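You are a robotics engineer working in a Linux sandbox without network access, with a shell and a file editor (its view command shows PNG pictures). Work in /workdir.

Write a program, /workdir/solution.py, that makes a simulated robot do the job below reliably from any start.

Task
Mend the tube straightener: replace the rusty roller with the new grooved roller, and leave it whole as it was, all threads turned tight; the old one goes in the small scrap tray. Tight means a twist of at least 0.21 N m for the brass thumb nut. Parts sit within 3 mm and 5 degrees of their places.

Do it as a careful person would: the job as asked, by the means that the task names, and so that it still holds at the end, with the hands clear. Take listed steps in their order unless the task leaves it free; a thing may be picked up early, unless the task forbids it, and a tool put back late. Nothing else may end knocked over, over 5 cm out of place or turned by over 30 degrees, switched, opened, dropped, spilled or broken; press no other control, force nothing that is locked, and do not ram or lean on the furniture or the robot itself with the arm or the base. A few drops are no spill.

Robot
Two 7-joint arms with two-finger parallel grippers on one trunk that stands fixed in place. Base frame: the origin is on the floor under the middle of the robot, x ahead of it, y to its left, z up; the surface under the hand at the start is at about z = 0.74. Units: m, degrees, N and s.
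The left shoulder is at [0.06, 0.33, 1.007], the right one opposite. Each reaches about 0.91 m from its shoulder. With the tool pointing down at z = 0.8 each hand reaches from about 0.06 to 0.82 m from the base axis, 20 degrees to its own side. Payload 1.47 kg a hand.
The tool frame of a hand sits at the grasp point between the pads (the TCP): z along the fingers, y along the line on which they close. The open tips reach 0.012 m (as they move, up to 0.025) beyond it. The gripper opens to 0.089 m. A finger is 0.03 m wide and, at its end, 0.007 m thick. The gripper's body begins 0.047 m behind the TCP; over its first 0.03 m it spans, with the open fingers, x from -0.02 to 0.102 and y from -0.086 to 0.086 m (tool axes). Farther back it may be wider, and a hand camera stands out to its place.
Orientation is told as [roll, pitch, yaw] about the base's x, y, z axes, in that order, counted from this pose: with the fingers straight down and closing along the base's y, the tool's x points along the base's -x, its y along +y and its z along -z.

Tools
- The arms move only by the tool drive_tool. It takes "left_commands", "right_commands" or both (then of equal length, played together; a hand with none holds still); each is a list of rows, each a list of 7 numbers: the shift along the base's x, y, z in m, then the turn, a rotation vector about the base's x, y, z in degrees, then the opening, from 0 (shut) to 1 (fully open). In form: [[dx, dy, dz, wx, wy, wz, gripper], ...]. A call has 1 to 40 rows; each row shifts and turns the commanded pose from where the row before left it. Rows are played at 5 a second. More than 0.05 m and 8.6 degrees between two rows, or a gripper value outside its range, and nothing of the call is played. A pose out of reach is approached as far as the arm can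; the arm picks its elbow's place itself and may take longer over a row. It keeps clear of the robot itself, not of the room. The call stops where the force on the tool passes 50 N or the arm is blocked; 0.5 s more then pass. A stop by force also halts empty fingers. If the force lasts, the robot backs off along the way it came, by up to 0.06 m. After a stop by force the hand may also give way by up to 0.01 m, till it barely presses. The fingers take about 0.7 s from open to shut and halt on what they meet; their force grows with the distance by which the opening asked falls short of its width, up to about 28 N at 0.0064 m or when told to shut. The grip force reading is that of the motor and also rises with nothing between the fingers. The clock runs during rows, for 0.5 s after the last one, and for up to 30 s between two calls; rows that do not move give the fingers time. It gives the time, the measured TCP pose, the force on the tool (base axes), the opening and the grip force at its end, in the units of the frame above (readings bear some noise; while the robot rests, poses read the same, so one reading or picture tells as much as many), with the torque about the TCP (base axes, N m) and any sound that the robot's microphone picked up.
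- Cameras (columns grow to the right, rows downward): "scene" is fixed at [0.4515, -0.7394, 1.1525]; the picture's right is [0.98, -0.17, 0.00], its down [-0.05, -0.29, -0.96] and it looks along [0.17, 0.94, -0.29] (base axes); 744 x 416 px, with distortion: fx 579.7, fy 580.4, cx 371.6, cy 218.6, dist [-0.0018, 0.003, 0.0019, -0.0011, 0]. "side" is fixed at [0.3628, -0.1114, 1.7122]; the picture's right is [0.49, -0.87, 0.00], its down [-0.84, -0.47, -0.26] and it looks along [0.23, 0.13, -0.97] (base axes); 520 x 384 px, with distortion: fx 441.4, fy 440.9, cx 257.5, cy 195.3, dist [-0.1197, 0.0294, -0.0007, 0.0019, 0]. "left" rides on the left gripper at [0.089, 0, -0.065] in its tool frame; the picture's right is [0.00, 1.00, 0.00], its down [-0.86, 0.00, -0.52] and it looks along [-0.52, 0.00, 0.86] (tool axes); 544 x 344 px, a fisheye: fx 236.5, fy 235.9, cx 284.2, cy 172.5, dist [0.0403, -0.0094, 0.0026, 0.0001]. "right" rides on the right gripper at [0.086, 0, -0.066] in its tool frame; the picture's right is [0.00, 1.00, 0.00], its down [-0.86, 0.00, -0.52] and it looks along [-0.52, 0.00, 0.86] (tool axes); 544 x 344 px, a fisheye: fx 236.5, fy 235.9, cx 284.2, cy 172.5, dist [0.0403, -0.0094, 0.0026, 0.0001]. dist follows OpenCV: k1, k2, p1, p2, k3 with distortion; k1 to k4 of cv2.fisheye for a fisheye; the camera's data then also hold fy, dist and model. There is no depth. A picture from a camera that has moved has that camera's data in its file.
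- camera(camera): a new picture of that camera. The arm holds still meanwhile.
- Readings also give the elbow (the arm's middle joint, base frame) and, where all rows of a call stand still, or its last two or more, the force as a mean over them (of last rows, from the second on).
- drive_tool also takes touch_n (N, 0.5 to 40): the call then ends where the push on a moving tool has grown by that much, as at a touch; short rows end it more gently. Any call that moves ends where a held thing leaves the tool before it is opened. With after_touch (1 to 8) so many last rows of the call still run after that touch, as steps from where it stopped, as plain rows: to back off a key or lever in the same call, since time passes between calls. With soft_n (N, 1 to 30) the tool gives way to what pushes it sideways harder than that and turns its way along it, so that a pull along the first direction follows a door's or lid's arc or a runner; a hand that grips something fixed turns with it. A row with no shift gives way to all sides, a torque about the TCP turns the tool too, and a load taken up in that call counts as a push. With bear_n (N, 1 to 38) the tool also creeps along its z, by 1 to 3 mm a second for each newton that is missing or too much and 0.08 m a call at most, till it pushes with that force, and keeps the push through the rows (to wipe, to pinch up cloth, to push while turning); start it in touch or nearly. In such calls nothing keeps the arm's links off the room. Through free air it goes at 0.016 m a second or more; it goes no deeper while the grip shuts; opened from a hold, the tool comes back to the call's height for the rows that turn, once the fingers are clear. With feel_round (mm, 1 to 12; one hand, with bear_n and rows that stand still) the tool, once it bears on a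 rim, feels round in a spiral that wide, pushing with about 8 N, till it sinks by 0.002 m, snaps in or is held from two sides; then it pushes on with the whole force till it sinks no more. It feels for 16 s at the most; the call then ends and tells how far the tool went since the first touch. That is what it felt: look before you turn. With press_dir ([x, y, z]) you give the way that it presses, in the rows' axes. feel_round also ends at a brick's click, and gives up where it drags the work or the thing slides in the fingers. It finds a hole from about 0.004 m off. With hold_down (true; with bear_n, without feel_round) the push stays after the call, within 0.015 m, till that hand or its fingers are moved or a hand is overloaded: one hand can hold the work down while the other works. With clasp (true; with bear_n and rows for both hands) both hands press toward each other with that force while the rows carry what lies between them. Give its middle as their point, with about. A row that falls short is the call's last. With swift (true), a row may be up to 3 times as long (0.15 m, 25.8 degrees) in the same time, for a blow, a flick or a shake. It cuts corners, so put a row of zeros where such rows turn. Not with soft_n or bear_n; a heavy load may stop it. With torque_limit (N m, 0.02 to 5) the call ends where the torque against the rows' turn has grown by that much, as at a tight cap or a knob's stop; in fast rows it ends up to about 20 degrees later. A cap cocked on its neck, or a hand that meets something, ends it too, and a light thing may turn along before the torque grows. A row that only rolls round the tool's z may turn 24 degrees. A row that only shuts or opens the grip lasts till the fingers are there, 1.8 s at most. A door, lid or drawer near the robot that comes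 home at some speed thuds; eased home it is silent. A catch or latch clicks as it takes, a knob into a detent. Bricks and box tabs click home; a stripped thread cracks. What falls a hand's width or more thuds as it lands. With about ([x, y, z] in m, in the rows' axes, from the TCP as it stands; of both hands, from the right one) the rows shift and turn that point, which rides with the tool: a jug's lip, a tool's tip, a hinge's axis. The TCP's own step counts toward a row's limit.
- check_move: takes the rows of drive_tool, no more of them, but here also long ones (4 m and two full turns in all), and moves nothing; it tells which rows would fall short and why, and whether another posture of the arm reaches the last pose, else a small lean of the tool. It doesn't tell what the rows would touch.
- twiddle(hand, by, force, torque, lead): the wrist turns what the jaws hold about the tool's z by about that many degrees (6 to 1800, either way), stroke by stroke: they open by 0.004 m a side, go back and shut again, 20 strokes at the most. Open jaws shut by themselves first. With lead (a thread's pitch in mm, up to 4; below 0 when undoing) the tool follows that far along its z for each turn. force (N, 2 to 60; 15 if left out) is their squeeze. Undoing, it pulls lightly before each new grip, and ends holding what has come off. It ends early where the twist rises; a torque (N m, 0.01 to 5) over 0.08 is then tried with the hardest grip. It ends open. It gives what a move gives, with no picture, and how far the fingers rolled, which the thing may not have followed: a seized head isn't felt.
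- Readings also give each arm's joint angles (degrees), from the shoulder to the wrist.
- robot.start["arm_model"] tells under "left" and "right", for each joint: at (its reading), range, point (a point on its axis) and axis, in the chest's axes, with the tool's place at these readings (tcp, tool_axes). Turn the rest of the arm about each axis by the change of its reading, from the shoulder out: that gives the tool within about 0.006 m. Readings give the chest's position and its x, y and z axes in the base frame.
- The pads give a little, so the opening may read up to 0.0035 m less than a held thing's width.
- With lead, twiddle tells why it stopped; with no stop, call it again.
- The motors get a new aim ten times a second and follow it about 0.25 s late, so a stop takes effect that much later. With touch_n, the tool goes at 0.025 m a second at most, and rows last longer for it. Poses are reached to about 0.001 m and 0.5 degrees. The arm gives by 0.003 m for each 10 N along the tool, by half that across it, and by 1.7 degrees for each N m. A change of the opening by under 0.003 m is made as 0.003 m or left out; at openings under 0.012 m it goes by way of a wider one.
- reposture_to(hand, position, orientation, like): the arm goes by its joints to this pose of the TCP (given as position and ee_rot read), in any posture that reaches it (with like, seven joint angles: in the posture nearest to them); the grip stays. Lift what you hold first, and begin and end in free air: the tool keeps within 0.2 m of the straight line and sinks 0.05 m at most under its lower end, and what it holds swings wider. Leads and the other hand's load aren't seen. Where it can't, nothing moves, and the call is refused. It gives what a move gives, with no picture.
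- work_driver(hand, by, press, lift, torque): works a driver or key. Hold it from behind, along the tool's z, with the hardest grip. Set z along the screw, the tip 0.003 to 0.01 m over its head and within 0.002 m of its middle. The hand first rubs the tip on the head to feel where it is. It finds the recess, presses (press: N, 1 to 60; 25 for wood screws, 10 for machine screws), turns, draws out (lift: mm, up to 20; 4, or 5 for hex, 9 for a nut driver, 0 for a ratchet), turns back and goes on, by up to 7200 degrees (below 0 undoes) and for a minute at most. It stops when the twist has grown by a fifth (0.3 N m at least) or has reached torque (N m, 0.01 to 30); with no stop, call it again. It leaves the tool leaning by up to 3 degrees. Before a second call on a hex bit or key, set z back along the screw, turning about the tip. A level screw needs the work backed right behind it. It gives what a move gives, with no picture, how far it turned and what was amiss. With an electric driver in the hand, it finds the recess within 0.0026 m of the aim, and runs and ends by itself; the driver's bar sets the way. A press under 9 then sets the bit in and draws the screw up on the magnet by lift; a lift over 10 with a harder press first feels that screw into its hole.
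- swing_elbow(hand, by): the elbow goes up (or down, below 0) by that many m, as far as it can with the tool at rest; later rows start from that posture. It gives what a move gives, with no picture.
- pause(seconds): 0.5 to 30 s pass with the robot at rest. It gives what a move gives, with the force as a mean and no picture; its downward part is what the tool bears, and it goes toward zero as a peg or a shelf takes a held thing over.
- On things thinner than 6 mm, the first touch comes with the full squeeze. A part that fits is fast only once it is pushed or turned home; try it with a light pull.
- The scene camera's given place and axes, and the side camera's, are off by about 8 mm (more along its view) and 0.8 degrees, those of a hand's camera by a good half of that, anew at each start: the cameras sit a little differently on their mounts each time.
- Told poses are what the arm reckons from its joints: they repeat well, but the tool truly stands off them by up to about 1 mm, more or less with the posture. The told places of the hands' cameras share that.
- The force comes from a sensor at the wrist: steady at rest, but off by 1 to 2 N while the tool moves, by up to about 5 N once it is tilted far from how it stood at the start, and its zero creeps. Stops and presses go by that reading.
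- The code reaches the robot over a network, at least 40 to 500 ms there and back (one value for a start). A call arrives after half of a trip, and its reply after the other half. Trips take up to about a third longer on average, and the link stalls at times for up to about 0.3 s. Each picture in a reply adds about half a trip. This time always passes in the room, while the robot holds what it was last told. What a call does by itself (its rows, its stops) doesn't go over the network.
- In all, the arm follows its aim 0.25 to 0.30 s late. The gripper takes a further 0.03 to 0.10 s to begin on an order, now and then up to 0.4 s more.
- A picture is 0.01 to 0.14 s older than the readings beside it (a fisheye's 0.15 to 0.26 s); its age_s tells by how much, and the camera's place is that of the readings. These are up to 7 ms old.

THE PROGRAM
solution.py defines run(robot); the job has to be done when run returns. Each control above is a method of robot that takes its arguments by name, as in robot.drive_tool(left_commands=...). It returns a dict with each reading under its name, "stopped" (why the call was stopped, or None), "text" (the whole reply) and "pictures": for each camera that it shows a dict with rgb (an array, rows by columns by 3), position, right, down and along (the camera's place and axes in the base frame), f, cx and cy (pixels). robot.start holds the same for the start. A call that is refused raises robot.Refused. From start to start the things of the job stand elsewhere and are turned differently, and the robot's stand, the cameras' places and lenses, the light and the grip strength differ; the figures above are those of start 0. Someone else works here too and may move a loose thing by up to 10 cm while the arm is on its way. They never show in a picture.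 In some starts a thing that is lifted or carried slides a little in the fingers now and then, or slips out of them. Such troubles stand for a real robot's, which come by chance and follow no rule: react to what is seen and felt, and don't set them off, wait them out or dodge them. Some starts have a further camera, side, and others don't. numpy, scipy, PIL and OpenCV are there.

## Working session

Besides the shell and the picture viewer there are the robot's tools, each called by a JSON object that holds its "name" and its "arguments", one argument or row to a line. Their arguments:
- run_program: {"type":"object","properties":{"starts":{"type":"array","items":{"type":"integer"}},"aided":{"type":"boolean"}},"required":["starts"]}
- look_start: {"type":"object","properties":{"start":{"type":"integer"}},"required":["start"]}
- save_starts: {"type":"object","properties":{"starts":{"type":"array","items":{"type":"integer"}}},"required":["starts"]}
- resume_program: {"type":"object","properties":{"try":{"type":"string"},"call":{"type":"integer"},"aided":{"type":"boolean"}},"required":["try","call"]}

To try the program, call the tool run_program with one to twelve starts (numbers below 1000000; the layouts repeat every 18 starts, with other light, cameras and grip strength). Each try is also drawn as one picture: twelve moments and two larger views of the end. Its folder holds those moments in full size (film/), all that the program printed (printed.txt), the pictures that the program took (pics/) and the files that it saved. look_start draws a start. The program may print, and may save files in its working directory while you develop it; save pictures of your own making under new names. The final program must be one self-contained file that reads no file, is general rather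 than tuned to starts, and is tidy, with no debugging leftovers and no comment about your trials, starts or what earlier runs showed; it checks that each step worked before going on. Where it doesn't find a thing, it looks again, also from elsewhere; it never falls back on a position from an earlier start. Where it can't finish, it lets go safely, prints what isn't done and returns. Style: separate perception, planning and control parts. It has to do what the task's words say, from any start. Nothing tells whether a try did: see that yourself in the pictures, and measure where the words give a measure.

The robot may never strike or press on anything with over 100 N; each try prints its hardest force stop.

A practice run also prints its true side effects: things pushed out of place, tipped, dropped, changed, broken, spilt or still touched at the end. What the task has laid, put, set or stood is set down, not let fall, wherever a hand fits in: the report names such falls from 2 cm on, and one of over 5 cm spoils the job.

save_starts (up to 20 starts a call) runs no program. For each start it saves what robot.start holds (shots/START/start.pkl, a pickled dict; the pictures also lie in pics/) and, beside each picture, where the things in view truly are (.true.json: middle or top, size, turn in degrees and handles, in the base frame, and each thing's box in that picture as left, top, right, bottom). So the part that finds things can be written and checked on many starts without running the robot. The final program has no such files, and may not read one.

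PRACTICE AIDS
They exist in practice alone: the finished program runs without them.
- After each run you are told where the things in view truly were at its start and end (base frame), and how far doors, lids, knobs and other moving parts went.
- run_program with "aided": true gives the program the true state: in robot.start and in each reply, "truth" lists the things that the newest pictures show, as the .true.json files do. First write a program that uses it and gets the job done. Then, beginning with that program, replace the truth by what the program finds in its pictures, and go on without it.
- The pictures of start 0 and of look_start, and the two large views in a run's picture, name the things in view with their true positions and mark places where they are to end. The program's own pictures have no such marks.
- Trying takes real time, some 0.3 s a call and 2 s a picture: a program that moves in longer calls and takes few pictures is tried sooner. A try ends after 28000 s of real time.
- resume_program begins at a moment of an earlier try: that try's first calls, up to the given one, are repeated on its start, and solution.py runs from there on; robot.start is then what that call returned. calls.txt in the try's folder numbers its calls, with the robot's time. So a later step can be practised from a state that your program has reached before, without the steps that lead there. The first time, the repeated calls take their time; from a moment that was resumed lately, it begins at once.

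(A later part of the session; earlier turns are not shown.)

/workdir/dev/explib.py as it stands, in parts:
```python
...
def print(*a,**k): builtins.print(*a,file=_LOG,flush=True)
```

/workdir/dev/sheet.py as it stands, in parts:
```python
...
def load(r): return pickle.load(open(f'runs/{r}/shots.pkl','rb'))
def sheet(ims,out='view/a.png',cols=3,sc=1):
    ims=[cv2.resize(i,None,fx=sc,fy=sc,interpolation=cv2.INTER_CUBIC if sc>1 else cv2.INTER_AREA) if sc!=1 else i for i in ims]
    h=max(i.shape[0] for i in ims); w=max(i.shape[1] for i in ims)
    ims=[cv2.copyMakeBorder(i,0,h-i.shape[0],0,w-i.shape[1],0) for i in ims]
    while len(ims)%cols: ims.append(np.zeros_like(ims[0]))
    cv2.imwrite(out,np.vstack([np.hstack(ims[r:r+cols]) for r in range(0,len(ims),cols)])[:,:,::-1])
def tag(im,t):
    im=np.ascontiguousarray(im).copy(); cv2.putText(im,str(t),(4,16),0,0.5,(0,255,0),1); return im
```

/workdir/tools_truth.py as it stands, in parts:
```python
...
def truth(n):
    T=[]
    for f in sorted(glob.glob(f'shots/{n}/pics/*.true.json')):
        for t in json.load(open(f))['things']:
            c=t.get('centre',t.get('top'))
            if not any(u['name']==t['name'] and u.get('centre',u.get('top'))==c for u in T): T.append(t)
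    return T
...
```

```bash
cd /workdir; cat src/p1_view.py src/p2_fit.py; cat dev/control0.py
```

```text
class View:
    """One picture and its camera; `mount` corrects the told camera pose (shift, turn in its own axes)."""

    def __init__(self, picture, mount=None):
        self.picture = picture
        self.rgb = np.asarray(picture["rgb"], np.uint8)
        self.lab = cv2.cvtColor(self.rgb.astype(np.float32) / 255, cv2.COLOR_RGB2Lab)
        self.told_axes = Rotation.from_matrix(
            np.array([picture["right"], picture["down"], picture["along"]], float)).as_matrix()
        self.set_mount(np.zeros(6) if mount is None else mount)

    def set_mount(self, mount):
        self.origin = np.asarray(self.picture["position"], float) + self.told_axes.T @ mount[:3]
        self.axes = Rotation.from_rotvec(mount[3:]).as_matrix() @ self.told_axes

    def project(self, points):
        """Pixels (column, row) of points in the base frame."""
        pic = self.picture
        k = list(pic.get("dist", [])) + [0.0] * 5
        x, y, z = np.moveaxis((np.asarray(points) - self.origin) @ self.axes.T, -1, 0)
        if pic.get("model") == "fisheye":
            r = np.hypot(x, y) + 1e-12
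            angle = np.arctan2(r, z)
            a2 = angle ** 2
            scale = angle * (1 + a2 * (k[0] + a2 * (k[1] + a2 * (k[2] + a2 * k[3])))) / r
            u, v, seen = x * scale, y * scale, angle < 1.08
        else:
            x, y = x / np.maximum(z, 1e-6), y / np.maximum(z, 1e-6)
            r2 = np.minimum(x * x + y * y, 2.0)
            scale = 1 + r2 * (k[0] + r2 * (k[1] + r2 * k[4]))
            u = x * scale + 2 * k[2] * x * y + k[3] * (r2 + 2 * x * x)
            v = y * scale + 2 * k[3] * x * y + k[2] * (r2 + 2 * y * y)
            seen = r2 < 2.0
        pixels = np.stack([pic["f"] * u + pic["cx"], pic.get("fy", pic["f"]) * v + pic["cy"]], -1)
        return np.where(seen[..., None], pixels, -1000.0)

    def inside(self, pixels, border=2):
        rows, columns = self.rgb.shape[:2]
        return np.all((pixels >= border) & (pixels <= np.array([columns, rows]) - 1 - border), -1)

    def sample(self, pixels):
        """Lab colours at a two-dimensional array of pixel positions."""
        return cv2.remap(self.lab, np.ascontiguousarray(pixels, np.float32), None, cv2.INTER_LINEAR)
def visible(view, points, solids, margin=0.0):
    """Which points the camera sees past the given solids."""
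    rays = view.origin - points
    length = np.linalg.norm(rays, axis=-1, keepdims=True)
    steps = np.minimum(np.geomspace(0.003, 0.16, 28), length - 0.01)
    along = points[:, None] + (rays / length)[:, None] * steps[..., None]
    return distance_to(solids, along).min(1) > margin


def find_edges(view, edges, reach):
    """For each model edge point, the nearest strong colour step across it: pixel, normal and strength."""
    pixels = view.project(edges[:, :3])
    along = view.project(edges[:, :3] + 1e-4 * edges[:, 3:]) - pixels
    along /= np.linalg.norm(along, axis=1, keepdims=True) + 1e-12
    normal = np.stack([along[:, 1], -along[:, 0]], -1)
    offsets = np.arange(-reach - 1, reach + 1.01, 0.25)
    across = pixels[:, None] + normal[:, None] * offsets[:, None]
    profile = sum(view.sample(across + along[:, None] * shift) for shift in (-1, 0, 1)) / 3
    step = np.linalg.norm(profile[:, 4:] - profile[:, :-4], axis=-1)
    offsets = offsets[2:-2]
    middle = step[:, 1:-1]
    peaks = (middle >= step[:, :-2]) & (middle > step[:, 2:])
    merit = peaks * np.minimum(middle, 25) * np.exp(-0.5 * (offsets[1:-1] / reach) ** 2)
    best, rows = merit.argmax(1) + 1, np.arange(len(edges))
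    before, top, after = (step[rows, best + i] for i in (-1, 0, 1))
    fine = 0.125 * (after - before) / np.maximum(2 * top - before - after, 1e-6)
    found = pixels + normal * (offsets[best] + np.clip(fine, -0.25, 0.25))[:, None]
    strength = np.clip((top - 2) / 6, 0, 1) * (merit.max(1) > 0) * view.inside(found)
    return found, normal, strength


def settle(sights, matches, change, freedom, spread_px):
    """Robust least squares of `change` on fixed edge matches; `freedom` is each entry's prior spread."""
    free = np.flatnonzero(freedom)
    strength = np.concatenate([m[2] for m in matches])

    def misfit(c):
        return np.concatenate([np.sum((view.project(edges[:, :3]) - found) * normal, 1)
                               for (view, edges), (found, normal, _) in zip(sights(c), matches)])

    for _ in range(4):
        residual = misfit(change)
        slopes = np.stack([(misfit(change + 1e-6 * np.eye(len(change))[i]) - residual) / 1e-6 for i in free], 1)
        weight = strength / (1 + (residual / spread_px) ** 2) ** 2
        prior = 1 / freedom[free] ** 2
        step = np.linalg.solve(slopes.T @ (slopes * weight[:, None]) + np.diag(prior),
                               -slopes.T @ (weight * residual) - prior * change[free])
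        change = change.copy()
        change[free] += step
    agreement = np.sum(strength * (np.abs(misfit(change)) < 0.8)) / max(len(strength), 1)
    return change, agreement


def fit_edges(sights, freedom, reaches, start=None):
    """Fit parameters so that `sights(parameters)`, a list of (view, edges), lies on the pictures' edges."""
    freedom = np.asarray(freedom, float)
    change, agreement = np.zeros(len(freedom)) if start is None else start, 0.0
    for reach in reaches:
        matches = [find_edges(view, edges, reach) for view, edges in sights(change)]
        change, agreement = settle(sights, matches, change, freedom, max(0.8, reach / 2))
    return change, agreement
import math, pickle, builtins
import numpy as np
from scipy.spatial.transform import Rotation
_LOG=open('log.txt','w')
def log(*a): builtins.print(*a,file=_LOG,flush=True)
FULL_GAP=0.089
def attitude(yaw,tilt=0.0): return Rotation.from_euler('yz',[tilt,yaw],degrees=True)
def tip_reach(gap): return float(np.interp(gap,[0,0.03,0.046,0.058,0.075,0.089],[0.025,0.025,0.0235,0.0215,0.0175,0.0124]))
SHOTS=[]
class Hand:
    def __init__(self,robot,side):
        self.robot,self.side=robot,side
        self.sign=1 if side=='left' else -1
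        self.reply=robot.start
        self.opening=1.0
        self._resync(0.0002)
    def _read(self,k): return self.reply[f'{self.side}_{k}']
    @property
    def position(self): return np.array(self._read('position'))
    @property
    def rotation(self): return Rotation.from_euler('xyz',self._read('ee_rot'),degrees=True)
    @property
    def force(self): return np.array(self._read('contact_force'))
    @property
    def gap(self): return self._read('finger_gap')
    def _resync(self,doubt=0.001):
        self.aim,self.aim_rot,self.doubt=self.position,self.rotation,doubt**2
        m=self.rotation.as_matrix()
        yaw=math.degrees(math.atan2(-m[0,1],m[1,1]))
        guess=self.sign*(self._read('joint angles')[6]+145)
        self.yaw=yaw+360*round((guess-yaw)/360)
        self.tilt=math.degrees(math.asin(-m[2,0]))
    def show(self,tag):
        l=self.reply;k=self.side+'_'
        ex=' | '.join(x for x in l['text'].split('\n') if not x.startswith(('time_s','left_','right_','chest')))
        log(tag,self.side,'t',l['time_s'],'p',l[k+'position'],'e',l[k+'ee_rot'],'F',l[k+'contact_force'],'M',l[k+'moment'],'gap',l[k+'finger_gap'],'gf',l[k+'grip_force'],'q7',l[k+'joint angles'][6],'|',ex.replace("joints allow a turn about the tool's z of",'')[:230])
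    def rows_to(self,pos,yaw,tilt,step,turn):
        d=np.asarray(pos)-self.aim
        n=max(1,math.ceil(np.linalg.norm(d)/step),math.ceil((math.hypot(yaw-self.yaw,tilt-self.tilt)+1)/turn))
        rows=[];prev=self.aim_rot
        for s in np.arange(1,n+1)/n:
            r=attitude(self.yaw+s*(yaw-self.yaw),self.tilt+s*(tilt-self.tilt))
            rows.append([*(d/n),*(r*prev.inv()).as_rotvec(degrees=True),self.opening]);prev=r
        return rows
    def play(self,rows,**kw):
        for i in range(0,len(rows),40):
            part=[[float(v) for v in r] for r in rows[i:i+40]]
            self.reply=self.robot.drive_tool(**{self.side+'_commands':part},**kw)
            if self.reply['stopped'] or 'out of reach' in self.reply['text'] or 'bear_n' in kw:
                if 'out of reach' in self.reply['text']: self.show('SHORT')
                self._resync(); return False
            for r in part:
                self.aim=self.aim+r[:3]; self.aim_rot=Rotation.from_rotvec(r[3:6],degrees=True)*self.aim_rot
        return True
    def move(self,pos=None,yaw=None,tilt=None,gap=None,step=0.04,free=True,**kw):
        pos=self.aim if pos is None else np.asarray(pos,float)
        yaw=self.yaw if yaw is None else yaw
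        tilt=0.0 if tilt is None else tilt
        if gap is not None: self.opening=min(1,gap/FULL_GAP)
        far=np.linalg.norm(pos-self.aim)>0.002
        if not self.play(self.rows_to(pos,yaw,tilt,step,7.5),**kw): return False
        self.yaw,self.tilt=yaw,tilt
        if free and far:
            self.doubt+=0.00012**2; k=self.doubt/(self.doubt+0.00035**2)
            self.aim=self.aim+k*(self.position-self.aim); self.doubt*=1-k
            self.aim_rot=Rotation.from_rotvec(0.3*(self.rotation*self.aim_rot.inv()).as_rotvec())*self.aim_rot
        return True
    def shift(self,d,**kw): return self.move(self.aim+np.asarray(d),tilt=self.tilt,**kw)
    def grip(self,gap):
        self.opening=min(1,gap/FULL_GAP); self.play([[0,0,0,0,0,0,self.opening]])
    def roll(self,by,rate=22.5,**kw):
        n=math.ceil(abs(by)/rate)
        if self.play([[0,0,0,0,0,by/n,self.opening]]*n,**kw): self.yaw+=by
    def shot(self,tag,state=None):
        self.reply=self.robot.pause(seconds=0.5)
        r=self.robot.camera(camera=self.side)
        SHOTS.append(dict(tag=tag,side=self.side,pic=r['pictures'][self.side],pos=self.position,rot=self._read('ee_rot'),gap=self.gap,truth=r.get('truth'),state=dict(STATE)))
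        return r.get('truth')
STATE={}
```

```bash
cd /workdir; cat dev/t2.py dev/t3.py dev/e2.py dev/e3.py dev/sheet.py dev/base.py tools_truth.py
```

```text
exec(open('dev/base.py').read())
for f in ('p0_geom','p1_view','p2_fit'): exec(open(f'src/{f}.py').read())
def tool(s): return Pose(s['pos'],Rotation.from_euler('xyz',s['rot'],degrees=True).as_matrix()@TOOL_DOWN)
NUTS=[LONG_ROW[0],LONG_ROW[2]]+SHORT_ROW
def solids(F):
    S=[Solid(F.at(*c,0.043),(0.0225,0.0115)) for c in LONG_ROW+SHORT_ROW]+[Solid(F.at(*c,0.0755),(0.0145,0.005)) for c in NUTS]
    return S+[Solid(F.at(0,0,0.061),(0.0115,0.0875,0.0045)),Solid(F.at(0.049,0,0.061),(0.0115,0.0515,0.0045))]
def rect(half,z,sp,d,corner=0.002):
    e=rectangle(half,z,sp,corner); e[:,0]+=d*e[:,4]; e[:,1]-=d*e[:,3]; return e
def groups(d):
    G={'rim':np.vstack([circle(0.0147+d[0],0.081+d[1],48,c) for c in NUTS]),
       'bore':np.vstack([circle(0.0047+d[2],0.081,20,c) for c in NUTS]),
       'bar':np.vstack([rect((0.012,0.088),0.066+d[4],0.004,d[3]),rect((0.012,0.052),0.066+d[4],0.004,d[3])+[0.049+d[9],0,0,0,0,0]]),
       'roll':np.vstack([circle(0.0227+d[5],0.055+d[6],48,c) for c in LONG_ROW+SHORT_ROW]),
       'base':rect(BASE_HALF,BASE_TOP+d[8],0.006,d[7],0.01)+[*BASE_MIDDLE,0,0,0,0]}
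    return G
def coarse(v,F,E):
    g=cv2.GaussianBlur(v.lab,(0,0),1.5); gx=cv2.Sobel(g,-1,1,0)/8; gy=cv2.Sobel(g,-1,0,1)/8
    best=(-1,None)
    P=place_edges(F,E); px=v.project(P[:,:3]); t=v.project(P[:,:3]+1e-4*P[:,3:])-px; t/=np.linalg.norm(t,axis=1,keepdims=True)+1e-9
    D=np.array([[a,b,c] for a in np.arange(-.012,.0121,.001) for b in np.arange(-.012,.0121,.001) for c in (-.006,-.003,0,.003,.006)])
    q=v.project(P[None,:,:3]+D[:,None]).astype(np.float32)
    s=np.linalg.norm(cv2.remap(gx,q,None,1)*t[:,1,None]-cv2.remap(gy,q,None,1)*t[:,0,None],axis=-1)
    return D[np.minimum(s,6).mean(1).argmax()]
RES={}
ims=[]
for r in ['010_start5','011_start16','011_start6','011_start28','011_start31']:
  for side in ('left','right'):
    S=[s for s in load(r) if s['tag']=='calib' and s['side']==side]
    c=[t['centre'] for t in S[0]['truth'] if t['name']=='long tie bar'][0]
    F=Pose.level(c[0],c[1],TABLE); V=[View(s['pic']) for s in S]
    G=groups(np.zeros(10)); names=np.concatenate([[k]*len(e) for k,e in G.items()]); E=np.vstack(list(G.values()))
    vis=[];M=[]
    for v,s in zip(V,S):
        P=F.place(E[:,:3]); m=visible(v,P,solids(F))&visible(v,P,gripper_solids(tool(s),s['gap']),0.003)&v.inside(v.project(P)); vis.append(m)
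        d=coarse(v,F,E[m&(names!='base')]); F1=F.nudged(np.r_[d,0,0,0])
        ch,ag=fit_edges(lambda c:[(v,place_edges(F1.nudged(c),E[m]))],[.004]*3+[.02]*3,[3,2,1.5])
        M.append(find_edges(v,place_edges(F1.nudged(ch),E[m]),1.5))
    def sights(c):
        for v in V: v.set_mount(c[:6])
        Fk=F.nudged(np.r_[c[6:8],0,0,0,c[8]]); EE=np.vstack(list(groups(c[9:]).values()))
        return [(v,place_edges(Fk,EE[m])) for v,m in zip(V,vis)]
    fr=np.array([.006]*3+[.012]*3+[.01,.01,.05]+[.001]*10)
    c,_=settle(sights,M,np.zeros(19),fr,20); c,_=settle(sights,M,c,fr,2)
    c,ag=fit_edges(sights,fr,[2,1.5,1.5],c)
    print(r,side,'mount',np.round(c[:3]*1e3,1),np.round(np.degrees(c[3:6]),2),'F',np.round(c[6:8]*1e3,2),round(math.degrees(c[8]),2),'d',np.round(c[9:]*1e3,1),round(ag,2))
    if r=='011_start31' :
      for (v,e) in sights(c)[:3:2]:
        im=cv2.resize(v.rgb,None,fx=3,fy=3,interpolation=cv2.INTER_CUBIC)
        for p in v.project(e[:,:3]): cv2.circle(im,tuple(np.round((p*3+1)*16).astype(int)),20,(0,255,0),-1,cv2.LINE_AA,4)
        ims.append(im[50:800,400:1350])
sheet(ims[2:],cols=2)
exec(open('dev/base.py').read())
for f in ('p0_geom','p1_view','p2_fit'): exec(open(f'src/{f}.py').read())
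import glob,json,collections
from tools_truth import truth
D=collections.defaultdict(list)
def feats(v,c):
    X,Y=np.meshgrid(np.arange(-0.12,0.2,0.004),np.arange(-0.45,0.45,0.004)); P=np.stack([X+c[0],Y+c[1],X*0+TABLE],-1)
    px=v.project(P); ok=v.inside(px); L=np.log(v.rgb.astype(np.float32)+8)
    ref=np.median(cv2.remap(L,px.astype(np.float32),None,1)[ok],0); L=L-ref
    return np.stack([L[...,0]-L[...,1],L[...,1]-L[...,2],L[...,1]],-1),np.exp(ref)-8
def add(name,v,f,P,best=None):
    px=v.project(P); 
    if not v.inside(px,5).all(): return
    s=cv2.remap(f,px[None].astype(np.float32),None,1)[0]; D[name].append(np.median(s,0))
    if name=='wood': D['woodpx']+=list(s[::5])
pics=[]
for d in glob.glob('shots/*'):
    n=int(d.split('/')[1]); s=pickle.load(open(d+'/start.pkl','rb'))
    pics+=[(s['pictures'][c],truth(n)) for c in ('left','right')]
for r in ['010_start5','011_start16','011_start6','011_start28','011_start31']:
    S=load(r); T=[t for s in S[:8] for t in s['truth']]; U=[]
    for t in T:
        if t not in U: U.append(t)
    pics+=[(s['pic'],U) for s in S[:8]]
refs=[]
for pic,T in pics:
    v=View(pic); c=[t['centre'] for t in T if t['name']=='long tie bar'][0]; f,ref=feats(v,c); refs.append(ref); F=Pose.level(c[0],c[1],TABLE)
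    add('wood',v,f,F.place([[-0.08,y,0] for y in np.linspace(-.1,.1,50)]))
    add('orange',v,f,F.place([[0.055,y,.03] for y in (-.09,-.085,-.095)])); add('orange',v,f,F.place([[0.055,y,.03] for y in (.09,.085,.095)]))
    add('bar',v,f,F.place([[0,y,.066] for y in (-.03,.03,.02)]))
    for t in T:
        p=np.array(t.get('centre',t.get('top')))
        if t['name']=='brass thumb nut': add('brass',v,f,p+circle(0.009,0.0075,16)[:,:3])
        if t['name']=='grooved roller' and p[2]<.76: add('steel',v,f,p+circle(0.016,0.012,16)[:,:3])
        if t['name']=='strt scrap': add('trayfloor',v,f,p+circle(0.02,0.0,16)[:,:3]); add('trayrim',v,f,Pose.level(*p,t['yaw']).place(rectangle((0.07,0.055),0.025,0.01)[:,:3]))
np.set_printoptions(precision=2,suppress=True)
print('ref',np.percentile(refs,[0,50,100],0).round())
for k,a in D.items():
    a=np.array(a); a=a[a[:,2]>-1.35] if k!='bar' else a
    print(k,len(a),*[np.percentile(a[:,i],[3,15,50,85,97]) for i in range(3)])
def run(robot):
    try: job(robot)
    finally: pickle.dump(SHOTS,open('shots.pkl','wb'))
def job(robot):
    T=robot.start['truth']
    get=lambda T,n:[np.array(t['centre']) for t in T if t['name']==n]
    near=lambda T,n,p:min(get(T,n),key=lambda c:np.linalg.norm(c[:2]-np.array(p)[:2]))
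    C=get(T,'rusty roller')[0][:2]
    new=[c for c in get(T,'grooved roller') if c[2]<0.76][0]
    tray=np.array([t['top'] for t in T if t['name']=='strt scrap'][0])
    H={s:Hand(robot,s) for s in ('left','right')}
    dist=lambda h,p:np.hypot(p[0]-0.06,p[1]-0.33*h.sign)
    cur=[None]
    def use(*pts):
        h=min(H.values(),key=lambda h:max(dist(h,p) for p in pts))
        if cur[0] is not h:
            o=[x for x in H.values() if x is not h][0]
            o.move([*o.aim[:2],max(o.aim[2],0.95)]); o.move([0.33,0.40*o.sign,1.03],yaw=0,gap=0.089)
            cur[0]=h
        return h
    STATE.update(nuts=[1,1],bar=1,roller='rusty')
    for h in H.values():
        use([0.3,h.sign]) 
        h.move([C[0]+0.02,C[1]+0.03*h.sign,0.97],yaw=0); h.shot('survey')
        for tau,dx,dy,z in ((10,0.03,0,0.87),(90,0.02,-0.03,0.88),(170,0.0,0,0.87)):
            h.move([C[0]+dx,C[1]+dy*h.sign,z],yaw=tau*h.sign); h.show('cal'); h.shot('calib')
    def pick(h,p,z,yaw,gap,tag):
        h.move([*p[:2],0.87],yaw=yaw,gap=gap); h.shot(tag+' over')
        h.move([*p[:2],z+0.03]); h.shot(tag+' near')
        h.move([*p[:2],z],step=0.01); h.grip(0); h.show(tag+' grip'); h.shot(tag+' grip')
        h.move([*p[:2],0.87],step=0.01); h.show(tag+' up'); h.shot(tag+' up')
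    def put(h,p,z,yaw,gap,tag):
        h.move([*p[:2],0.87],yaw=yaw); h.move([*p[:2],z+0.008],step=0.02); h.show(tag+' low'); h.shot(tag+' low')
        h.move([*p[:2],z-0.008],step=0.002,touch_n=3); h.show(tag+' touch'); h.grip(gap); h.move([*p[:2],0.87])
    def insert(h,p,z0,z1,yaw,gap,tag,name):
        h.move([*p[:2],0.87],yaw=yaw); h.move([*p[:2],z0+0.015],step=0.01); Tn=h.shot(tag+' hover')
        h.move([*p[:2],z0],step=0.01); Tn=h.shot(tag+' close'); off=near(Tn,name,p)-h.position; log('inhand',off)
        h.move([*p[:2],z1],step=0.002,touch_n=5,free=False); h.show(tag+' down')
        for k in range(3):
            if h.position[2]<z1+0.009: break
            h.play([[0,0,0,0,0,0,0]]*10,bear_n=8,feel_round=3); h.show(tag+' feel')
            h.move([*h.aim[:2],z1],step=0.002,touch_n=5,free=False); h.show(tag+' down')
        h.shot(tag+' in'); h.grip(gap)
    studs=[C+[0,-0.072],C+[0,0.072]]
    px=C[0]-0.105 if abs(new[0]-(C[0]-0.105))>0.06 or abs(new[1]-C[1])>0.2 else None
    parks=[np.array([C[0]-0.10,C[1]+d]) for d in (-0.16,0.16,0.0)]
    for i,s in enumerate(studs):
        h=use(s,parks[i]); y0=-200 if h.sign<0 else 20
        h.move([*s,0.87],yaw=y0,gap=0.044); h.shot('nut over'); h.move([*s,0.8335],step=0.01); 
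        for k in range(18):
            h.grip(0)
            if k==0:
                h.shot('nut first')
                for j in range(4): h.roll(1.0); h.show('break')
                h.roll(176)
            else: h.roll(180)
            if k>=10:
                h.shift([0,0,0.0025],step=0.001,free=False); h.show('pull %d'%k)
                if h.force[2]>-3: break
                h.shift([0,0,-0.0025],free=False)
            elif k%3==0: h.show('stroke')
            h.grip(0.042); h.roll(-180); h.move([*s,0.8335+0.000625*(k+1)],yaw=y0)
        STATE['nuts']=[0,1] if i==0 else [0,0]
        h.shot('nut off'); h.move([*s,0.87],step=0.005); h.show('nut up'); h.shot('nut up')
        put(h,parks[i],0.7675,90*h.sign,0.046,'nut')
    h=use(C,parks[2]); pick(h,C,0.8225,90*h.sign,0.036,'bar'); STATE['bar']=0
    put(h,parks[2],0.7665,90*h.sign,0.04,'bar')
    h=use(C,tray); pick(h,C,0.797,0,0.058,'rusty'); STATE['roller']=None
    h.move([*tray[:2],0.87]); Tn=h.shot('tray over'); tray=near(Tn,'small scrap tray',tray)
    put(h,tray,0.770,0,0.058,'rusty'); h.shot('tray after')
    h=use(C,new); h.move([*new[:2],0.87],yaw=0); new=near(h.shot('new look'),'grooved roller',new)
    pick(h,new,0.766,0,0.075,'new')
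    insert(h,C,0.836,0.792,0,0.058,'new','grooved roller'); STATE['roller']='new'; h.move([*C,0.87],step=0.02); h.shot('new after')
    h=use(C,parks[2]); h.move([*parks[2],0.87],yaw=90*h.sign); p=near(h.shot('bar look'),'long tie bar',parks[2]); pick(h,p,0.7665,90*h.sign,0.05,'bar2')
    insert(h,C,0.849,0.817,90*h.sign,0.036,'bar','long tie bar'); STATE['bar']=1; h.move([*C,0.87],step=0.02); h.shot('bar after')
    for i,s in enumerate(studs):
        h=use(s,parks[i]); h.move([*parks[i],0.87],yaw=90*h.sign); p=near(h.shot('nut look'),'brass thumb nut',parks[i]); pick(h,p,0.7675,90*h.sign,0.055,'nut2')
        insert(h,s,0.851,0.836,90*h.sign,0.044,'nut','brass thumb nut')
        for k in range(5):
            h.reply=robot.twiddle(hand=h.side,by=1800,force=15,lead=1.25,torque=0.3); h._resync(); h.show('tw')
            if h.reply['stopped']: break
        STATE['nuts']=[1,0] if i==0 else [1,1]
        h.opening=0.5; h.move([*s,0.87],step=0.02); h.shot('nut after')
    for d in (-0.036,0.036):
        s=C+[0.049,d]; h=use(s); h.move([*s,0.87],yaw=90*h.sign,gap=0.042); h.move([*s,0.8335],step=0.01); h.grip(0)
        for j in range(6): h.roll(-1.0); h.show('other')
        h.grip(0.042); h.move([*s,0.87])
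def run(robot):
    try: job(robot)
    finally: pickle.dump(SHOTS,open('shots.pkl','wb'))
def job(robot):
    T=robot.start['truth']
    get=lambda T,n:[np.array(t['centre']) for t in T if t['name']==n]
    C=get(T,'rusty roller')[0][:2]
    H={s:Hand(robot,s) for s in ('left','right')}
    STATE.update(nuts=[1,1],bar=1,roller='rusty')
    H['right'].move([0.33,-0.40,1.03])
    for h in H.values():
        h.move([C[0]-0.02,C[1]+0.12*h.sign,0.95],yaw=0); h.show('survey'); h.shot('survey')
        for tau,dx,dy,z in ((15,0.03,0,0.87),(90,0.02,-0.03,0.88),(165,0.0,0,0.87)):
            h.move([C[0]+dx,C[1]+dy*h.sign,z],yaw=tau*h.sign); h.show('cal'); h.shot('calib')
        if h.side=='left': h.move([*h.aim[:2],0.95],yaw=90); h.move([0.33,0.40,1.03],yaw=0)
import pickle,sys,cv2,numpy as np
def load(r): return pickle.load(open(f'runs/{r}/shots.pkl','rb'))
def sheet(ims,out='view/a.png',cols=3,sc=1):
    ims=[cv2.resize(i,None,fx=sc,fy=sc,interpolation=cv2.INTER_CUBIC if sc>1 else cv2.INTER_AREA) if sc!=1 else i for i in ims]
    h=max(i.shape[0] for i in ims); w=max(i.shape[1] for i in ims)
    ims=[cv2.copyMakeBorder(i,0,h-i.shape[0],0,w-i.shape[1],0) for i in ims]
    while len(ims)%cols: ims.append(np.zeros_like(ims[0]))
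    cv2.imwrite(out,np.vstack([np.hstack(ims[r:r+cols]) for r in range(0,len(ims),cols)])[:,:,::-1])
def tag(im,t):
    im=np.ascontiguousarray(im).copy(); cv2.putText(im,str(t),(4,16),0,0.5,(0,255,0),1); return im
import sys; sys.path.insert(0,'dev')
from sheet import *
import math
from dataclasses import dataclass, field
from scipy.spatial.transform import Rotation
import json,pickle,glob,numpy as np
def truth(n):
    T=[]
    for f in sorted(glob.glob(f'shots/{n}/pics/*.true.json')):
        for t in json.load(open(f))['things']:
            c=t.get('centre',t.get('top'))
            if not any(u['name']==t['name'] and u.get('centre',u.get('top'))==c for u in T): T.append(t)
    return T
if __name__=='__main__':
  for n in range(18):
    s=pickle.load(open(f'shots/{n}/start.pkl','rb'))
    print('==',n,s['left_position'],s['right_position'],s['chest position'],'scene',s['pictures']['scene']['position'] if 'pictures' in s else s['scene']['position'], list(s['pictures']) if 'pictures' in s else '')
    for t in sorted(truth(n),key=lambda t:t['name']):
        print('  ',t['name'],t.get('centre',t.get('top')),t['size'],t['yaw'])
```

```bash
cd /workdir; python dev/t3.py; cat > dev/v1.py <<'E'
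exec(open('dev/base.py').read())
ims=[]
for n in (0,5,13,16):
    s=pickle.load(open(f'shots/{n}/start.pkl','rb'))
    print(n,list(s['pictures']), s['left_position'], s['right_position'])
    for c in ('left','right'): ims.append(tag(s['pictures'][c]['rgb'],f'{n} {c}'))
    ims.append(tag(cv2.resize(s['pictures']['scene']['rgb'],(544,304)),'scene'))
sheet(ims,cols=3)
E
python dev/v1.py
```

```text
ref [[123.  96.  73.]
 [176. 138. 110.]
 [223. 174. 149.]]
wood 106 [-0.1  -0.08 -0.05 -0.03 -0.  ] [-0.08 -0.05 -0.03 -0.01  0.04] [-0.08  0.02  0.06  0.1   0.13]
woodpx 1059 [-0.15 -0.1  -0.06  0.    0.08] [-0.11 -0.07 -0.03  0.03  0.09] [-0.53 -0.1   0.06  0.16  0.24]
orange 226 [-0.09  0.14  0.25  0.32  0.38] [-0.14  0.03  0.15  0.3   0.44] [-0.37 -0.15 -0.05  0.03  0.26]
bar 116 [-0.27 -0.25 -0.21 -0.15 -0.05] [-0.33 -0.3  -0.26 -0.21 -0.16] [-1.15 -0.93 -0.8  -0.49 -0.03]
steel 107 [-0.23 -0.2  -0.16 -0.1  -0.07] [-0.25 -0.2  -0.15 -0.08 -0.03] [-0.19  0.02  0.12  0.3   0.48]
brass 435 [-0.15 -0.08 -0.03  0.01  0.04] [-0.1   0.02  0.21  0.38  0.52] [-0.28 -0.05  0.05  0.21  0.38]
trayfloor 107 [0.37 0.41 0.52 0.64 0.87] [-0.12 -0.11 -0.08 -0.04  0.06] [-0.74 -0.45 -0.33 -0.23 -0.2 ]
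trayrim 66 [0.35 0.63 0.94 1.22 1.27] [-0.05 -0.    0.08  0.26  0.4 ] [-1.32 -1.26 -0.96 -0.58 -0.39]
0 ['scene', 'right', 'left', 'side'] [0.4284, 0.1759, 1.0497] [0.4237, -0.1876, 1.0629]
5 ['scene', 'right', 'left', 'side'] [0.4175, 0.2, 1.0382] [0.4327, -0.1642, 1.0213]
13 ['scene', 'right', 'left', 'side'] [0.348, 0.1802, 1.1067] [0.4296, -0.1728, 1.0319]
16 ['scene', 'right', 'left', 'side'] [0.4347, 0.1593, 1.0137] [0.3588, -0.1559, 1.0965]
```

View /workdir/view/a.png

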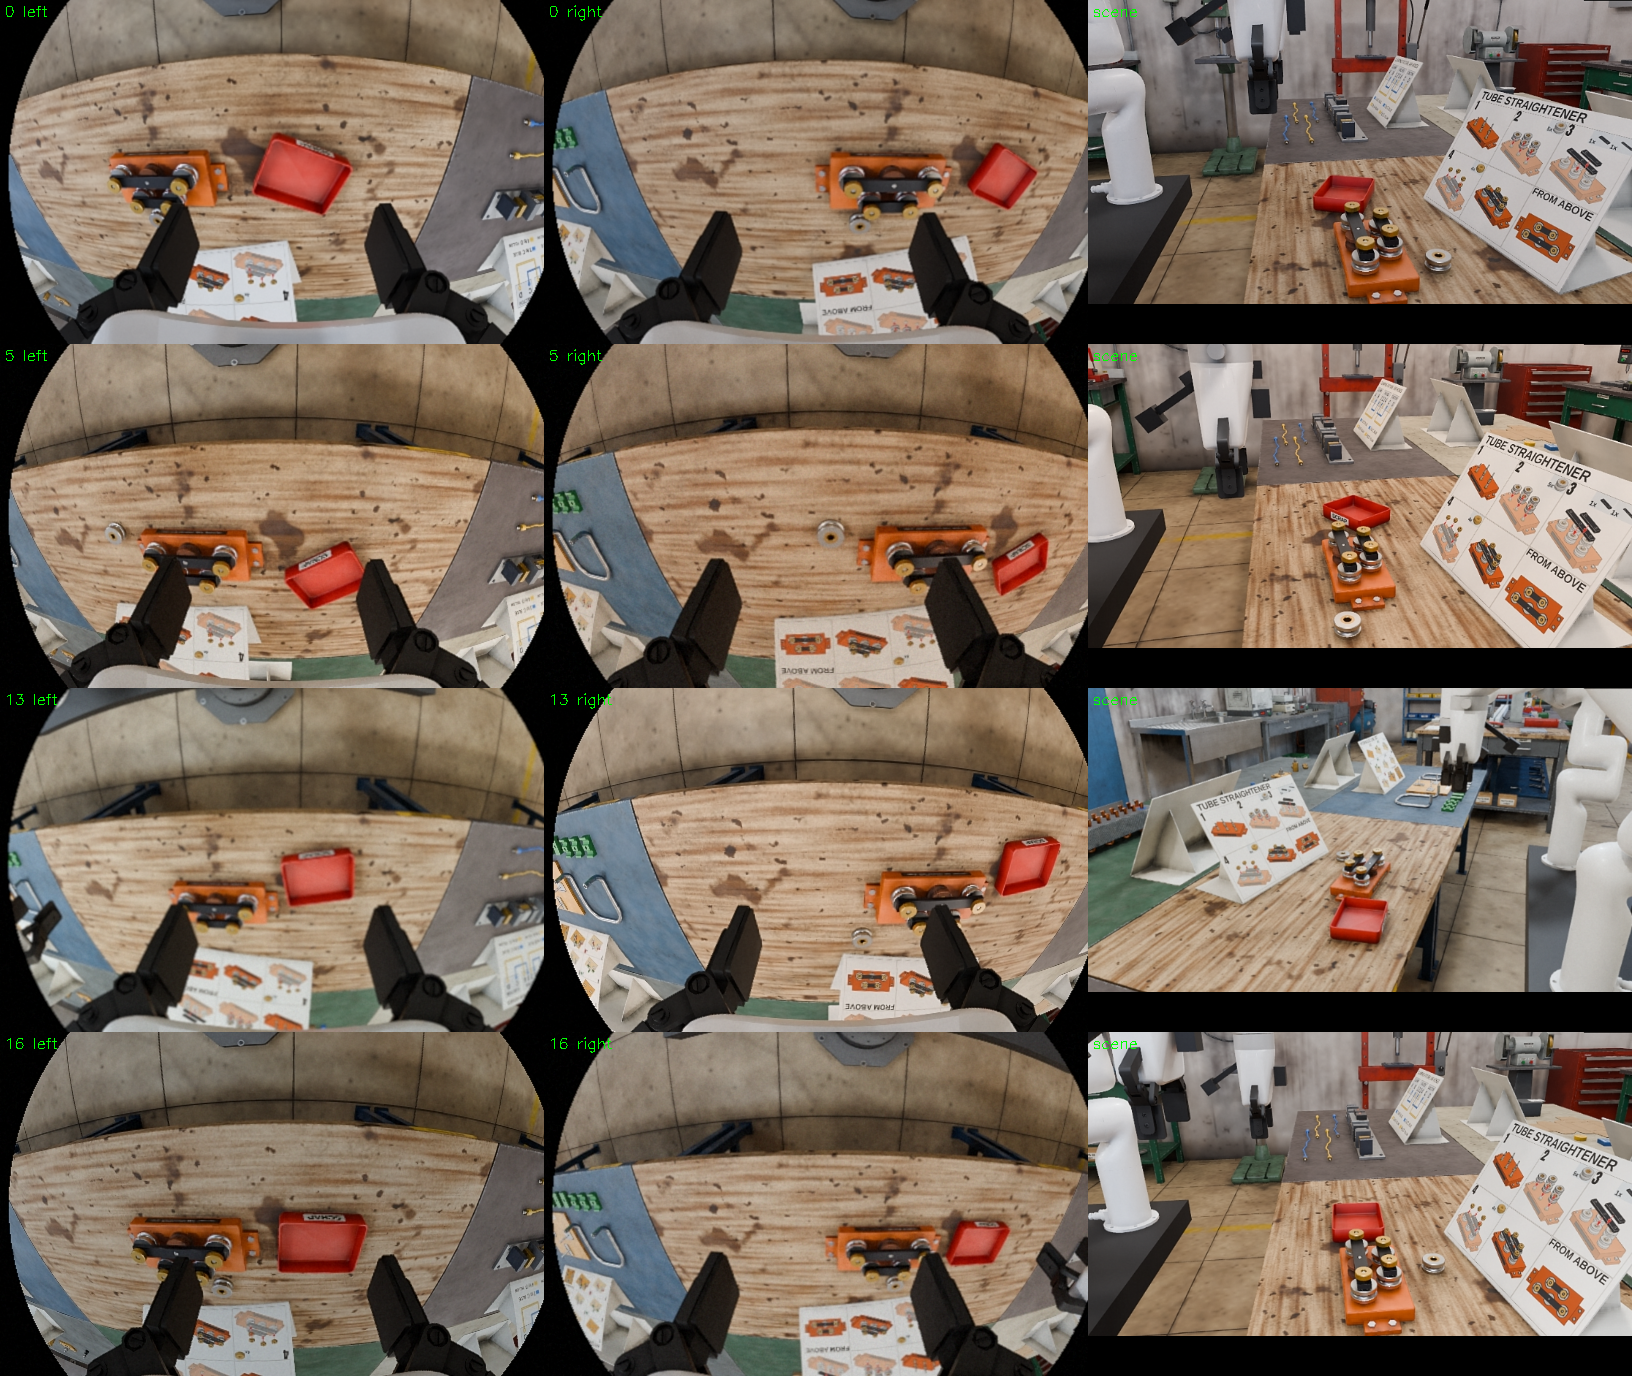

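```bash
cd /workdir; cat > dev/v1.py <<'E'
exec(open('dev/base.py').read())
S=load('010_start5')
print([(i,s['tag'],s['side']) for i,s in enumerate(S)])
S2=load('011_start16')
sheet([tag(s['pic']['rgb'],s['tag']+s['side']) for s in S2]+[tag(s['pic']['rgb'],s['tag']+s['side']) for s in S[8:12]],cols=3)
import glob
print(len(glob.glob('runs/007_start0/pics/*.png')),len(glob.glob('runs/008_start0/pics/*.png')))
for n in range(18):
    from tools_truth import truth
    T=truth(n)
    g=lambda nm:[(np.round(t.get('centre',t.get('top'))[:2],3).tolist(),round(t['yaw'])) for t in T if t['name']==nm and (nm!='grooved roller' or t['centre'][2]<.76)]
    print(n,g('long tie bar'),'new',g('grooved roller'),'tray',g('strt scrap'),[(t['name'],np.round(t.get('centre',t.get('top')),3).tolist(),round(t['yaw']),t['size']) for t in T if 'leaf' in t['name']])
E
python dev/v1.py
```

```text
[(0, 'survey', 'left'), (1, 'calib', 'left'), (2, 'calib', 'left'), (3, 'calib', 'left'), (4, 'survey', 'right'), (5, 'calib', 'right'), (6, 'calib', 'right'), (7, 'calib', 'right'), (8, 'nut over', 'right'), (9, 'nut first', 'right'), (10, 'nut off', 'right'), (11, 'nut up', 'right'), (12, 'nut low', 'right'), (13, 'nut over', 'left'), (14, 'nut first', 'left'), (15, 'nut off', 'left'), (16, 'nut up', 'left'), (17, 'nut low', 'left'), (18, 'bar over', 'left'), (19, 'bar near', 'left'), (20, 'bar grip', 'left'), (21, 'bar up', 'left'), (22, 'bar low', 'left'), (23, 'rusty over', 'left'), (24, 'rusty near', 'left'), (25, 'rusty grip', 'left'), (26, 'rusty up', 'left'), (27, 'tray over', 'left'), (28, 'rusty low', 'left'), (29, 'tray after', 'left'), (30, 'new look', 'right'), (31, 'new over', 'right'), (32, 'new near', 'right'), (33, 'new grip', 'right'), (34, 'new up', 'right'), (35, 'new hover', 'right'),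 (36, 'new close', 'right'), (37, 'new in', 'right'), (38, 'new after', 'right'), (39, 'bar look', 'left'), (40, 'bar2 over', 'left'), (41, 'bar2 near', 'left'), (42, 'bar2 grip', 'left'), (43, 'bar2 up', 'left'), (44, 'bar hover', 'left'), (45, 'bar close', 'left'), (46, 'bar in', 'left'), (47, 'bar after', 'left'), (48, 'nut look', 'right'), (49, 'nut2 over', 'right'), (50, 'nut2 near', 'right'), (51, 'nut2 grip', 'right'), (52, 'nut2 up', 'right'), (53, 'nut hover', 'right'), (54, 'nut close', 'right'), (55, 'nut in', 'right'), (56, 'nut after', 'right'), (57, 'nut look', 'left'), (58, 'nut2 over', 'left'), (59, 'nut2 near', 'left'), (60, 'nut2 grip', 'left'), (61, 'nut2 up', 'left'), (62, 'nut hover', 'left'), (63, 'nut close', 'left'), (64, 'nut in', 'left'), (65, 'nut after', 'left')]
23 24
0 [([0.564, -0.074], -90)] new [([0.699, -0.118], -36)] tray [([0.578, 0.206], -112)] []
1 [([0.563, -0.124], -90)] new [([0.48, -0.353], -167)] tray [([0.705, 0.113], -98)] []
2 [([0.613, 0.026], -90)] new [([0.756, -0.192], 26)] tray [([0.654, 0.321], -98)] []
3 [([0.564, -0.024], -90)] new [([0.628, -0.251], -156)] tray [([0.62, 0.239], -80)] []
4 [([0.564, -0.074], -90)] new [([0.568, -0.259], 148)] tray [([0.589, 0.194], -68)] []
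5 [([0.613, 0.026], -90)] new [([0.59, -0.162], -157)] tray [([0.692, 0.3], -57)] []
6 [([0.563, -0.174], -90)] new [([0.675, -0.418], -73)] tray [([0.563, 0.094], -80)] []
7 [([0.614, -0.074], -90)] new [([0.716, -0.248], 26)] tray [([0.631, 0.181], -63)] []
8 [([0.564, -0.124], -90)] new [([0.479, -0.281], -32)] tray [([0.541, 0.11], -55)] []
9 [([0.564, -0.124], -90)] new [([0.559, -0.374], 52)] tray [([0.569, 0.148], -87)] []
10 [([0.563, -0.074], -90)] new [([0.478, -0.064], -14)] tray [([0.655, 0.209], -76)] []
11 [([0.564, -0.074], -90)] new [([0.439, -0.134], -115)] tray [([0.513, 0.182], -61)] []
12 [([0.564, -0.124], -90)] new [([0.533, -0.421], -156)] tray [([0.629, 0.128], -96)] []
13 [([0.613, 0.026], -90)] new [([0.756, -0.108], -178)] tray [([0.559, 0.255], -81)] []
14 [([0.564, -0.024], -90)] new [([0.708, 0.019], 145)] tray [([0.564, 0.247], -69)] []
15 [([0.613, 0.026], -90)] new [([0.71, -0.151], -78)] tray [([0.631, 0.291], -99)] []
16 [([0.613, -0.024], -90)] new [([0.767, 0.023], -133)] tray [([0.63, 0.226], -93)] []
17 [([0.564, -0.074], -90)] new [([0.629, -0.329], -22)] tray [([0.64, 0.159], -102)] []
```

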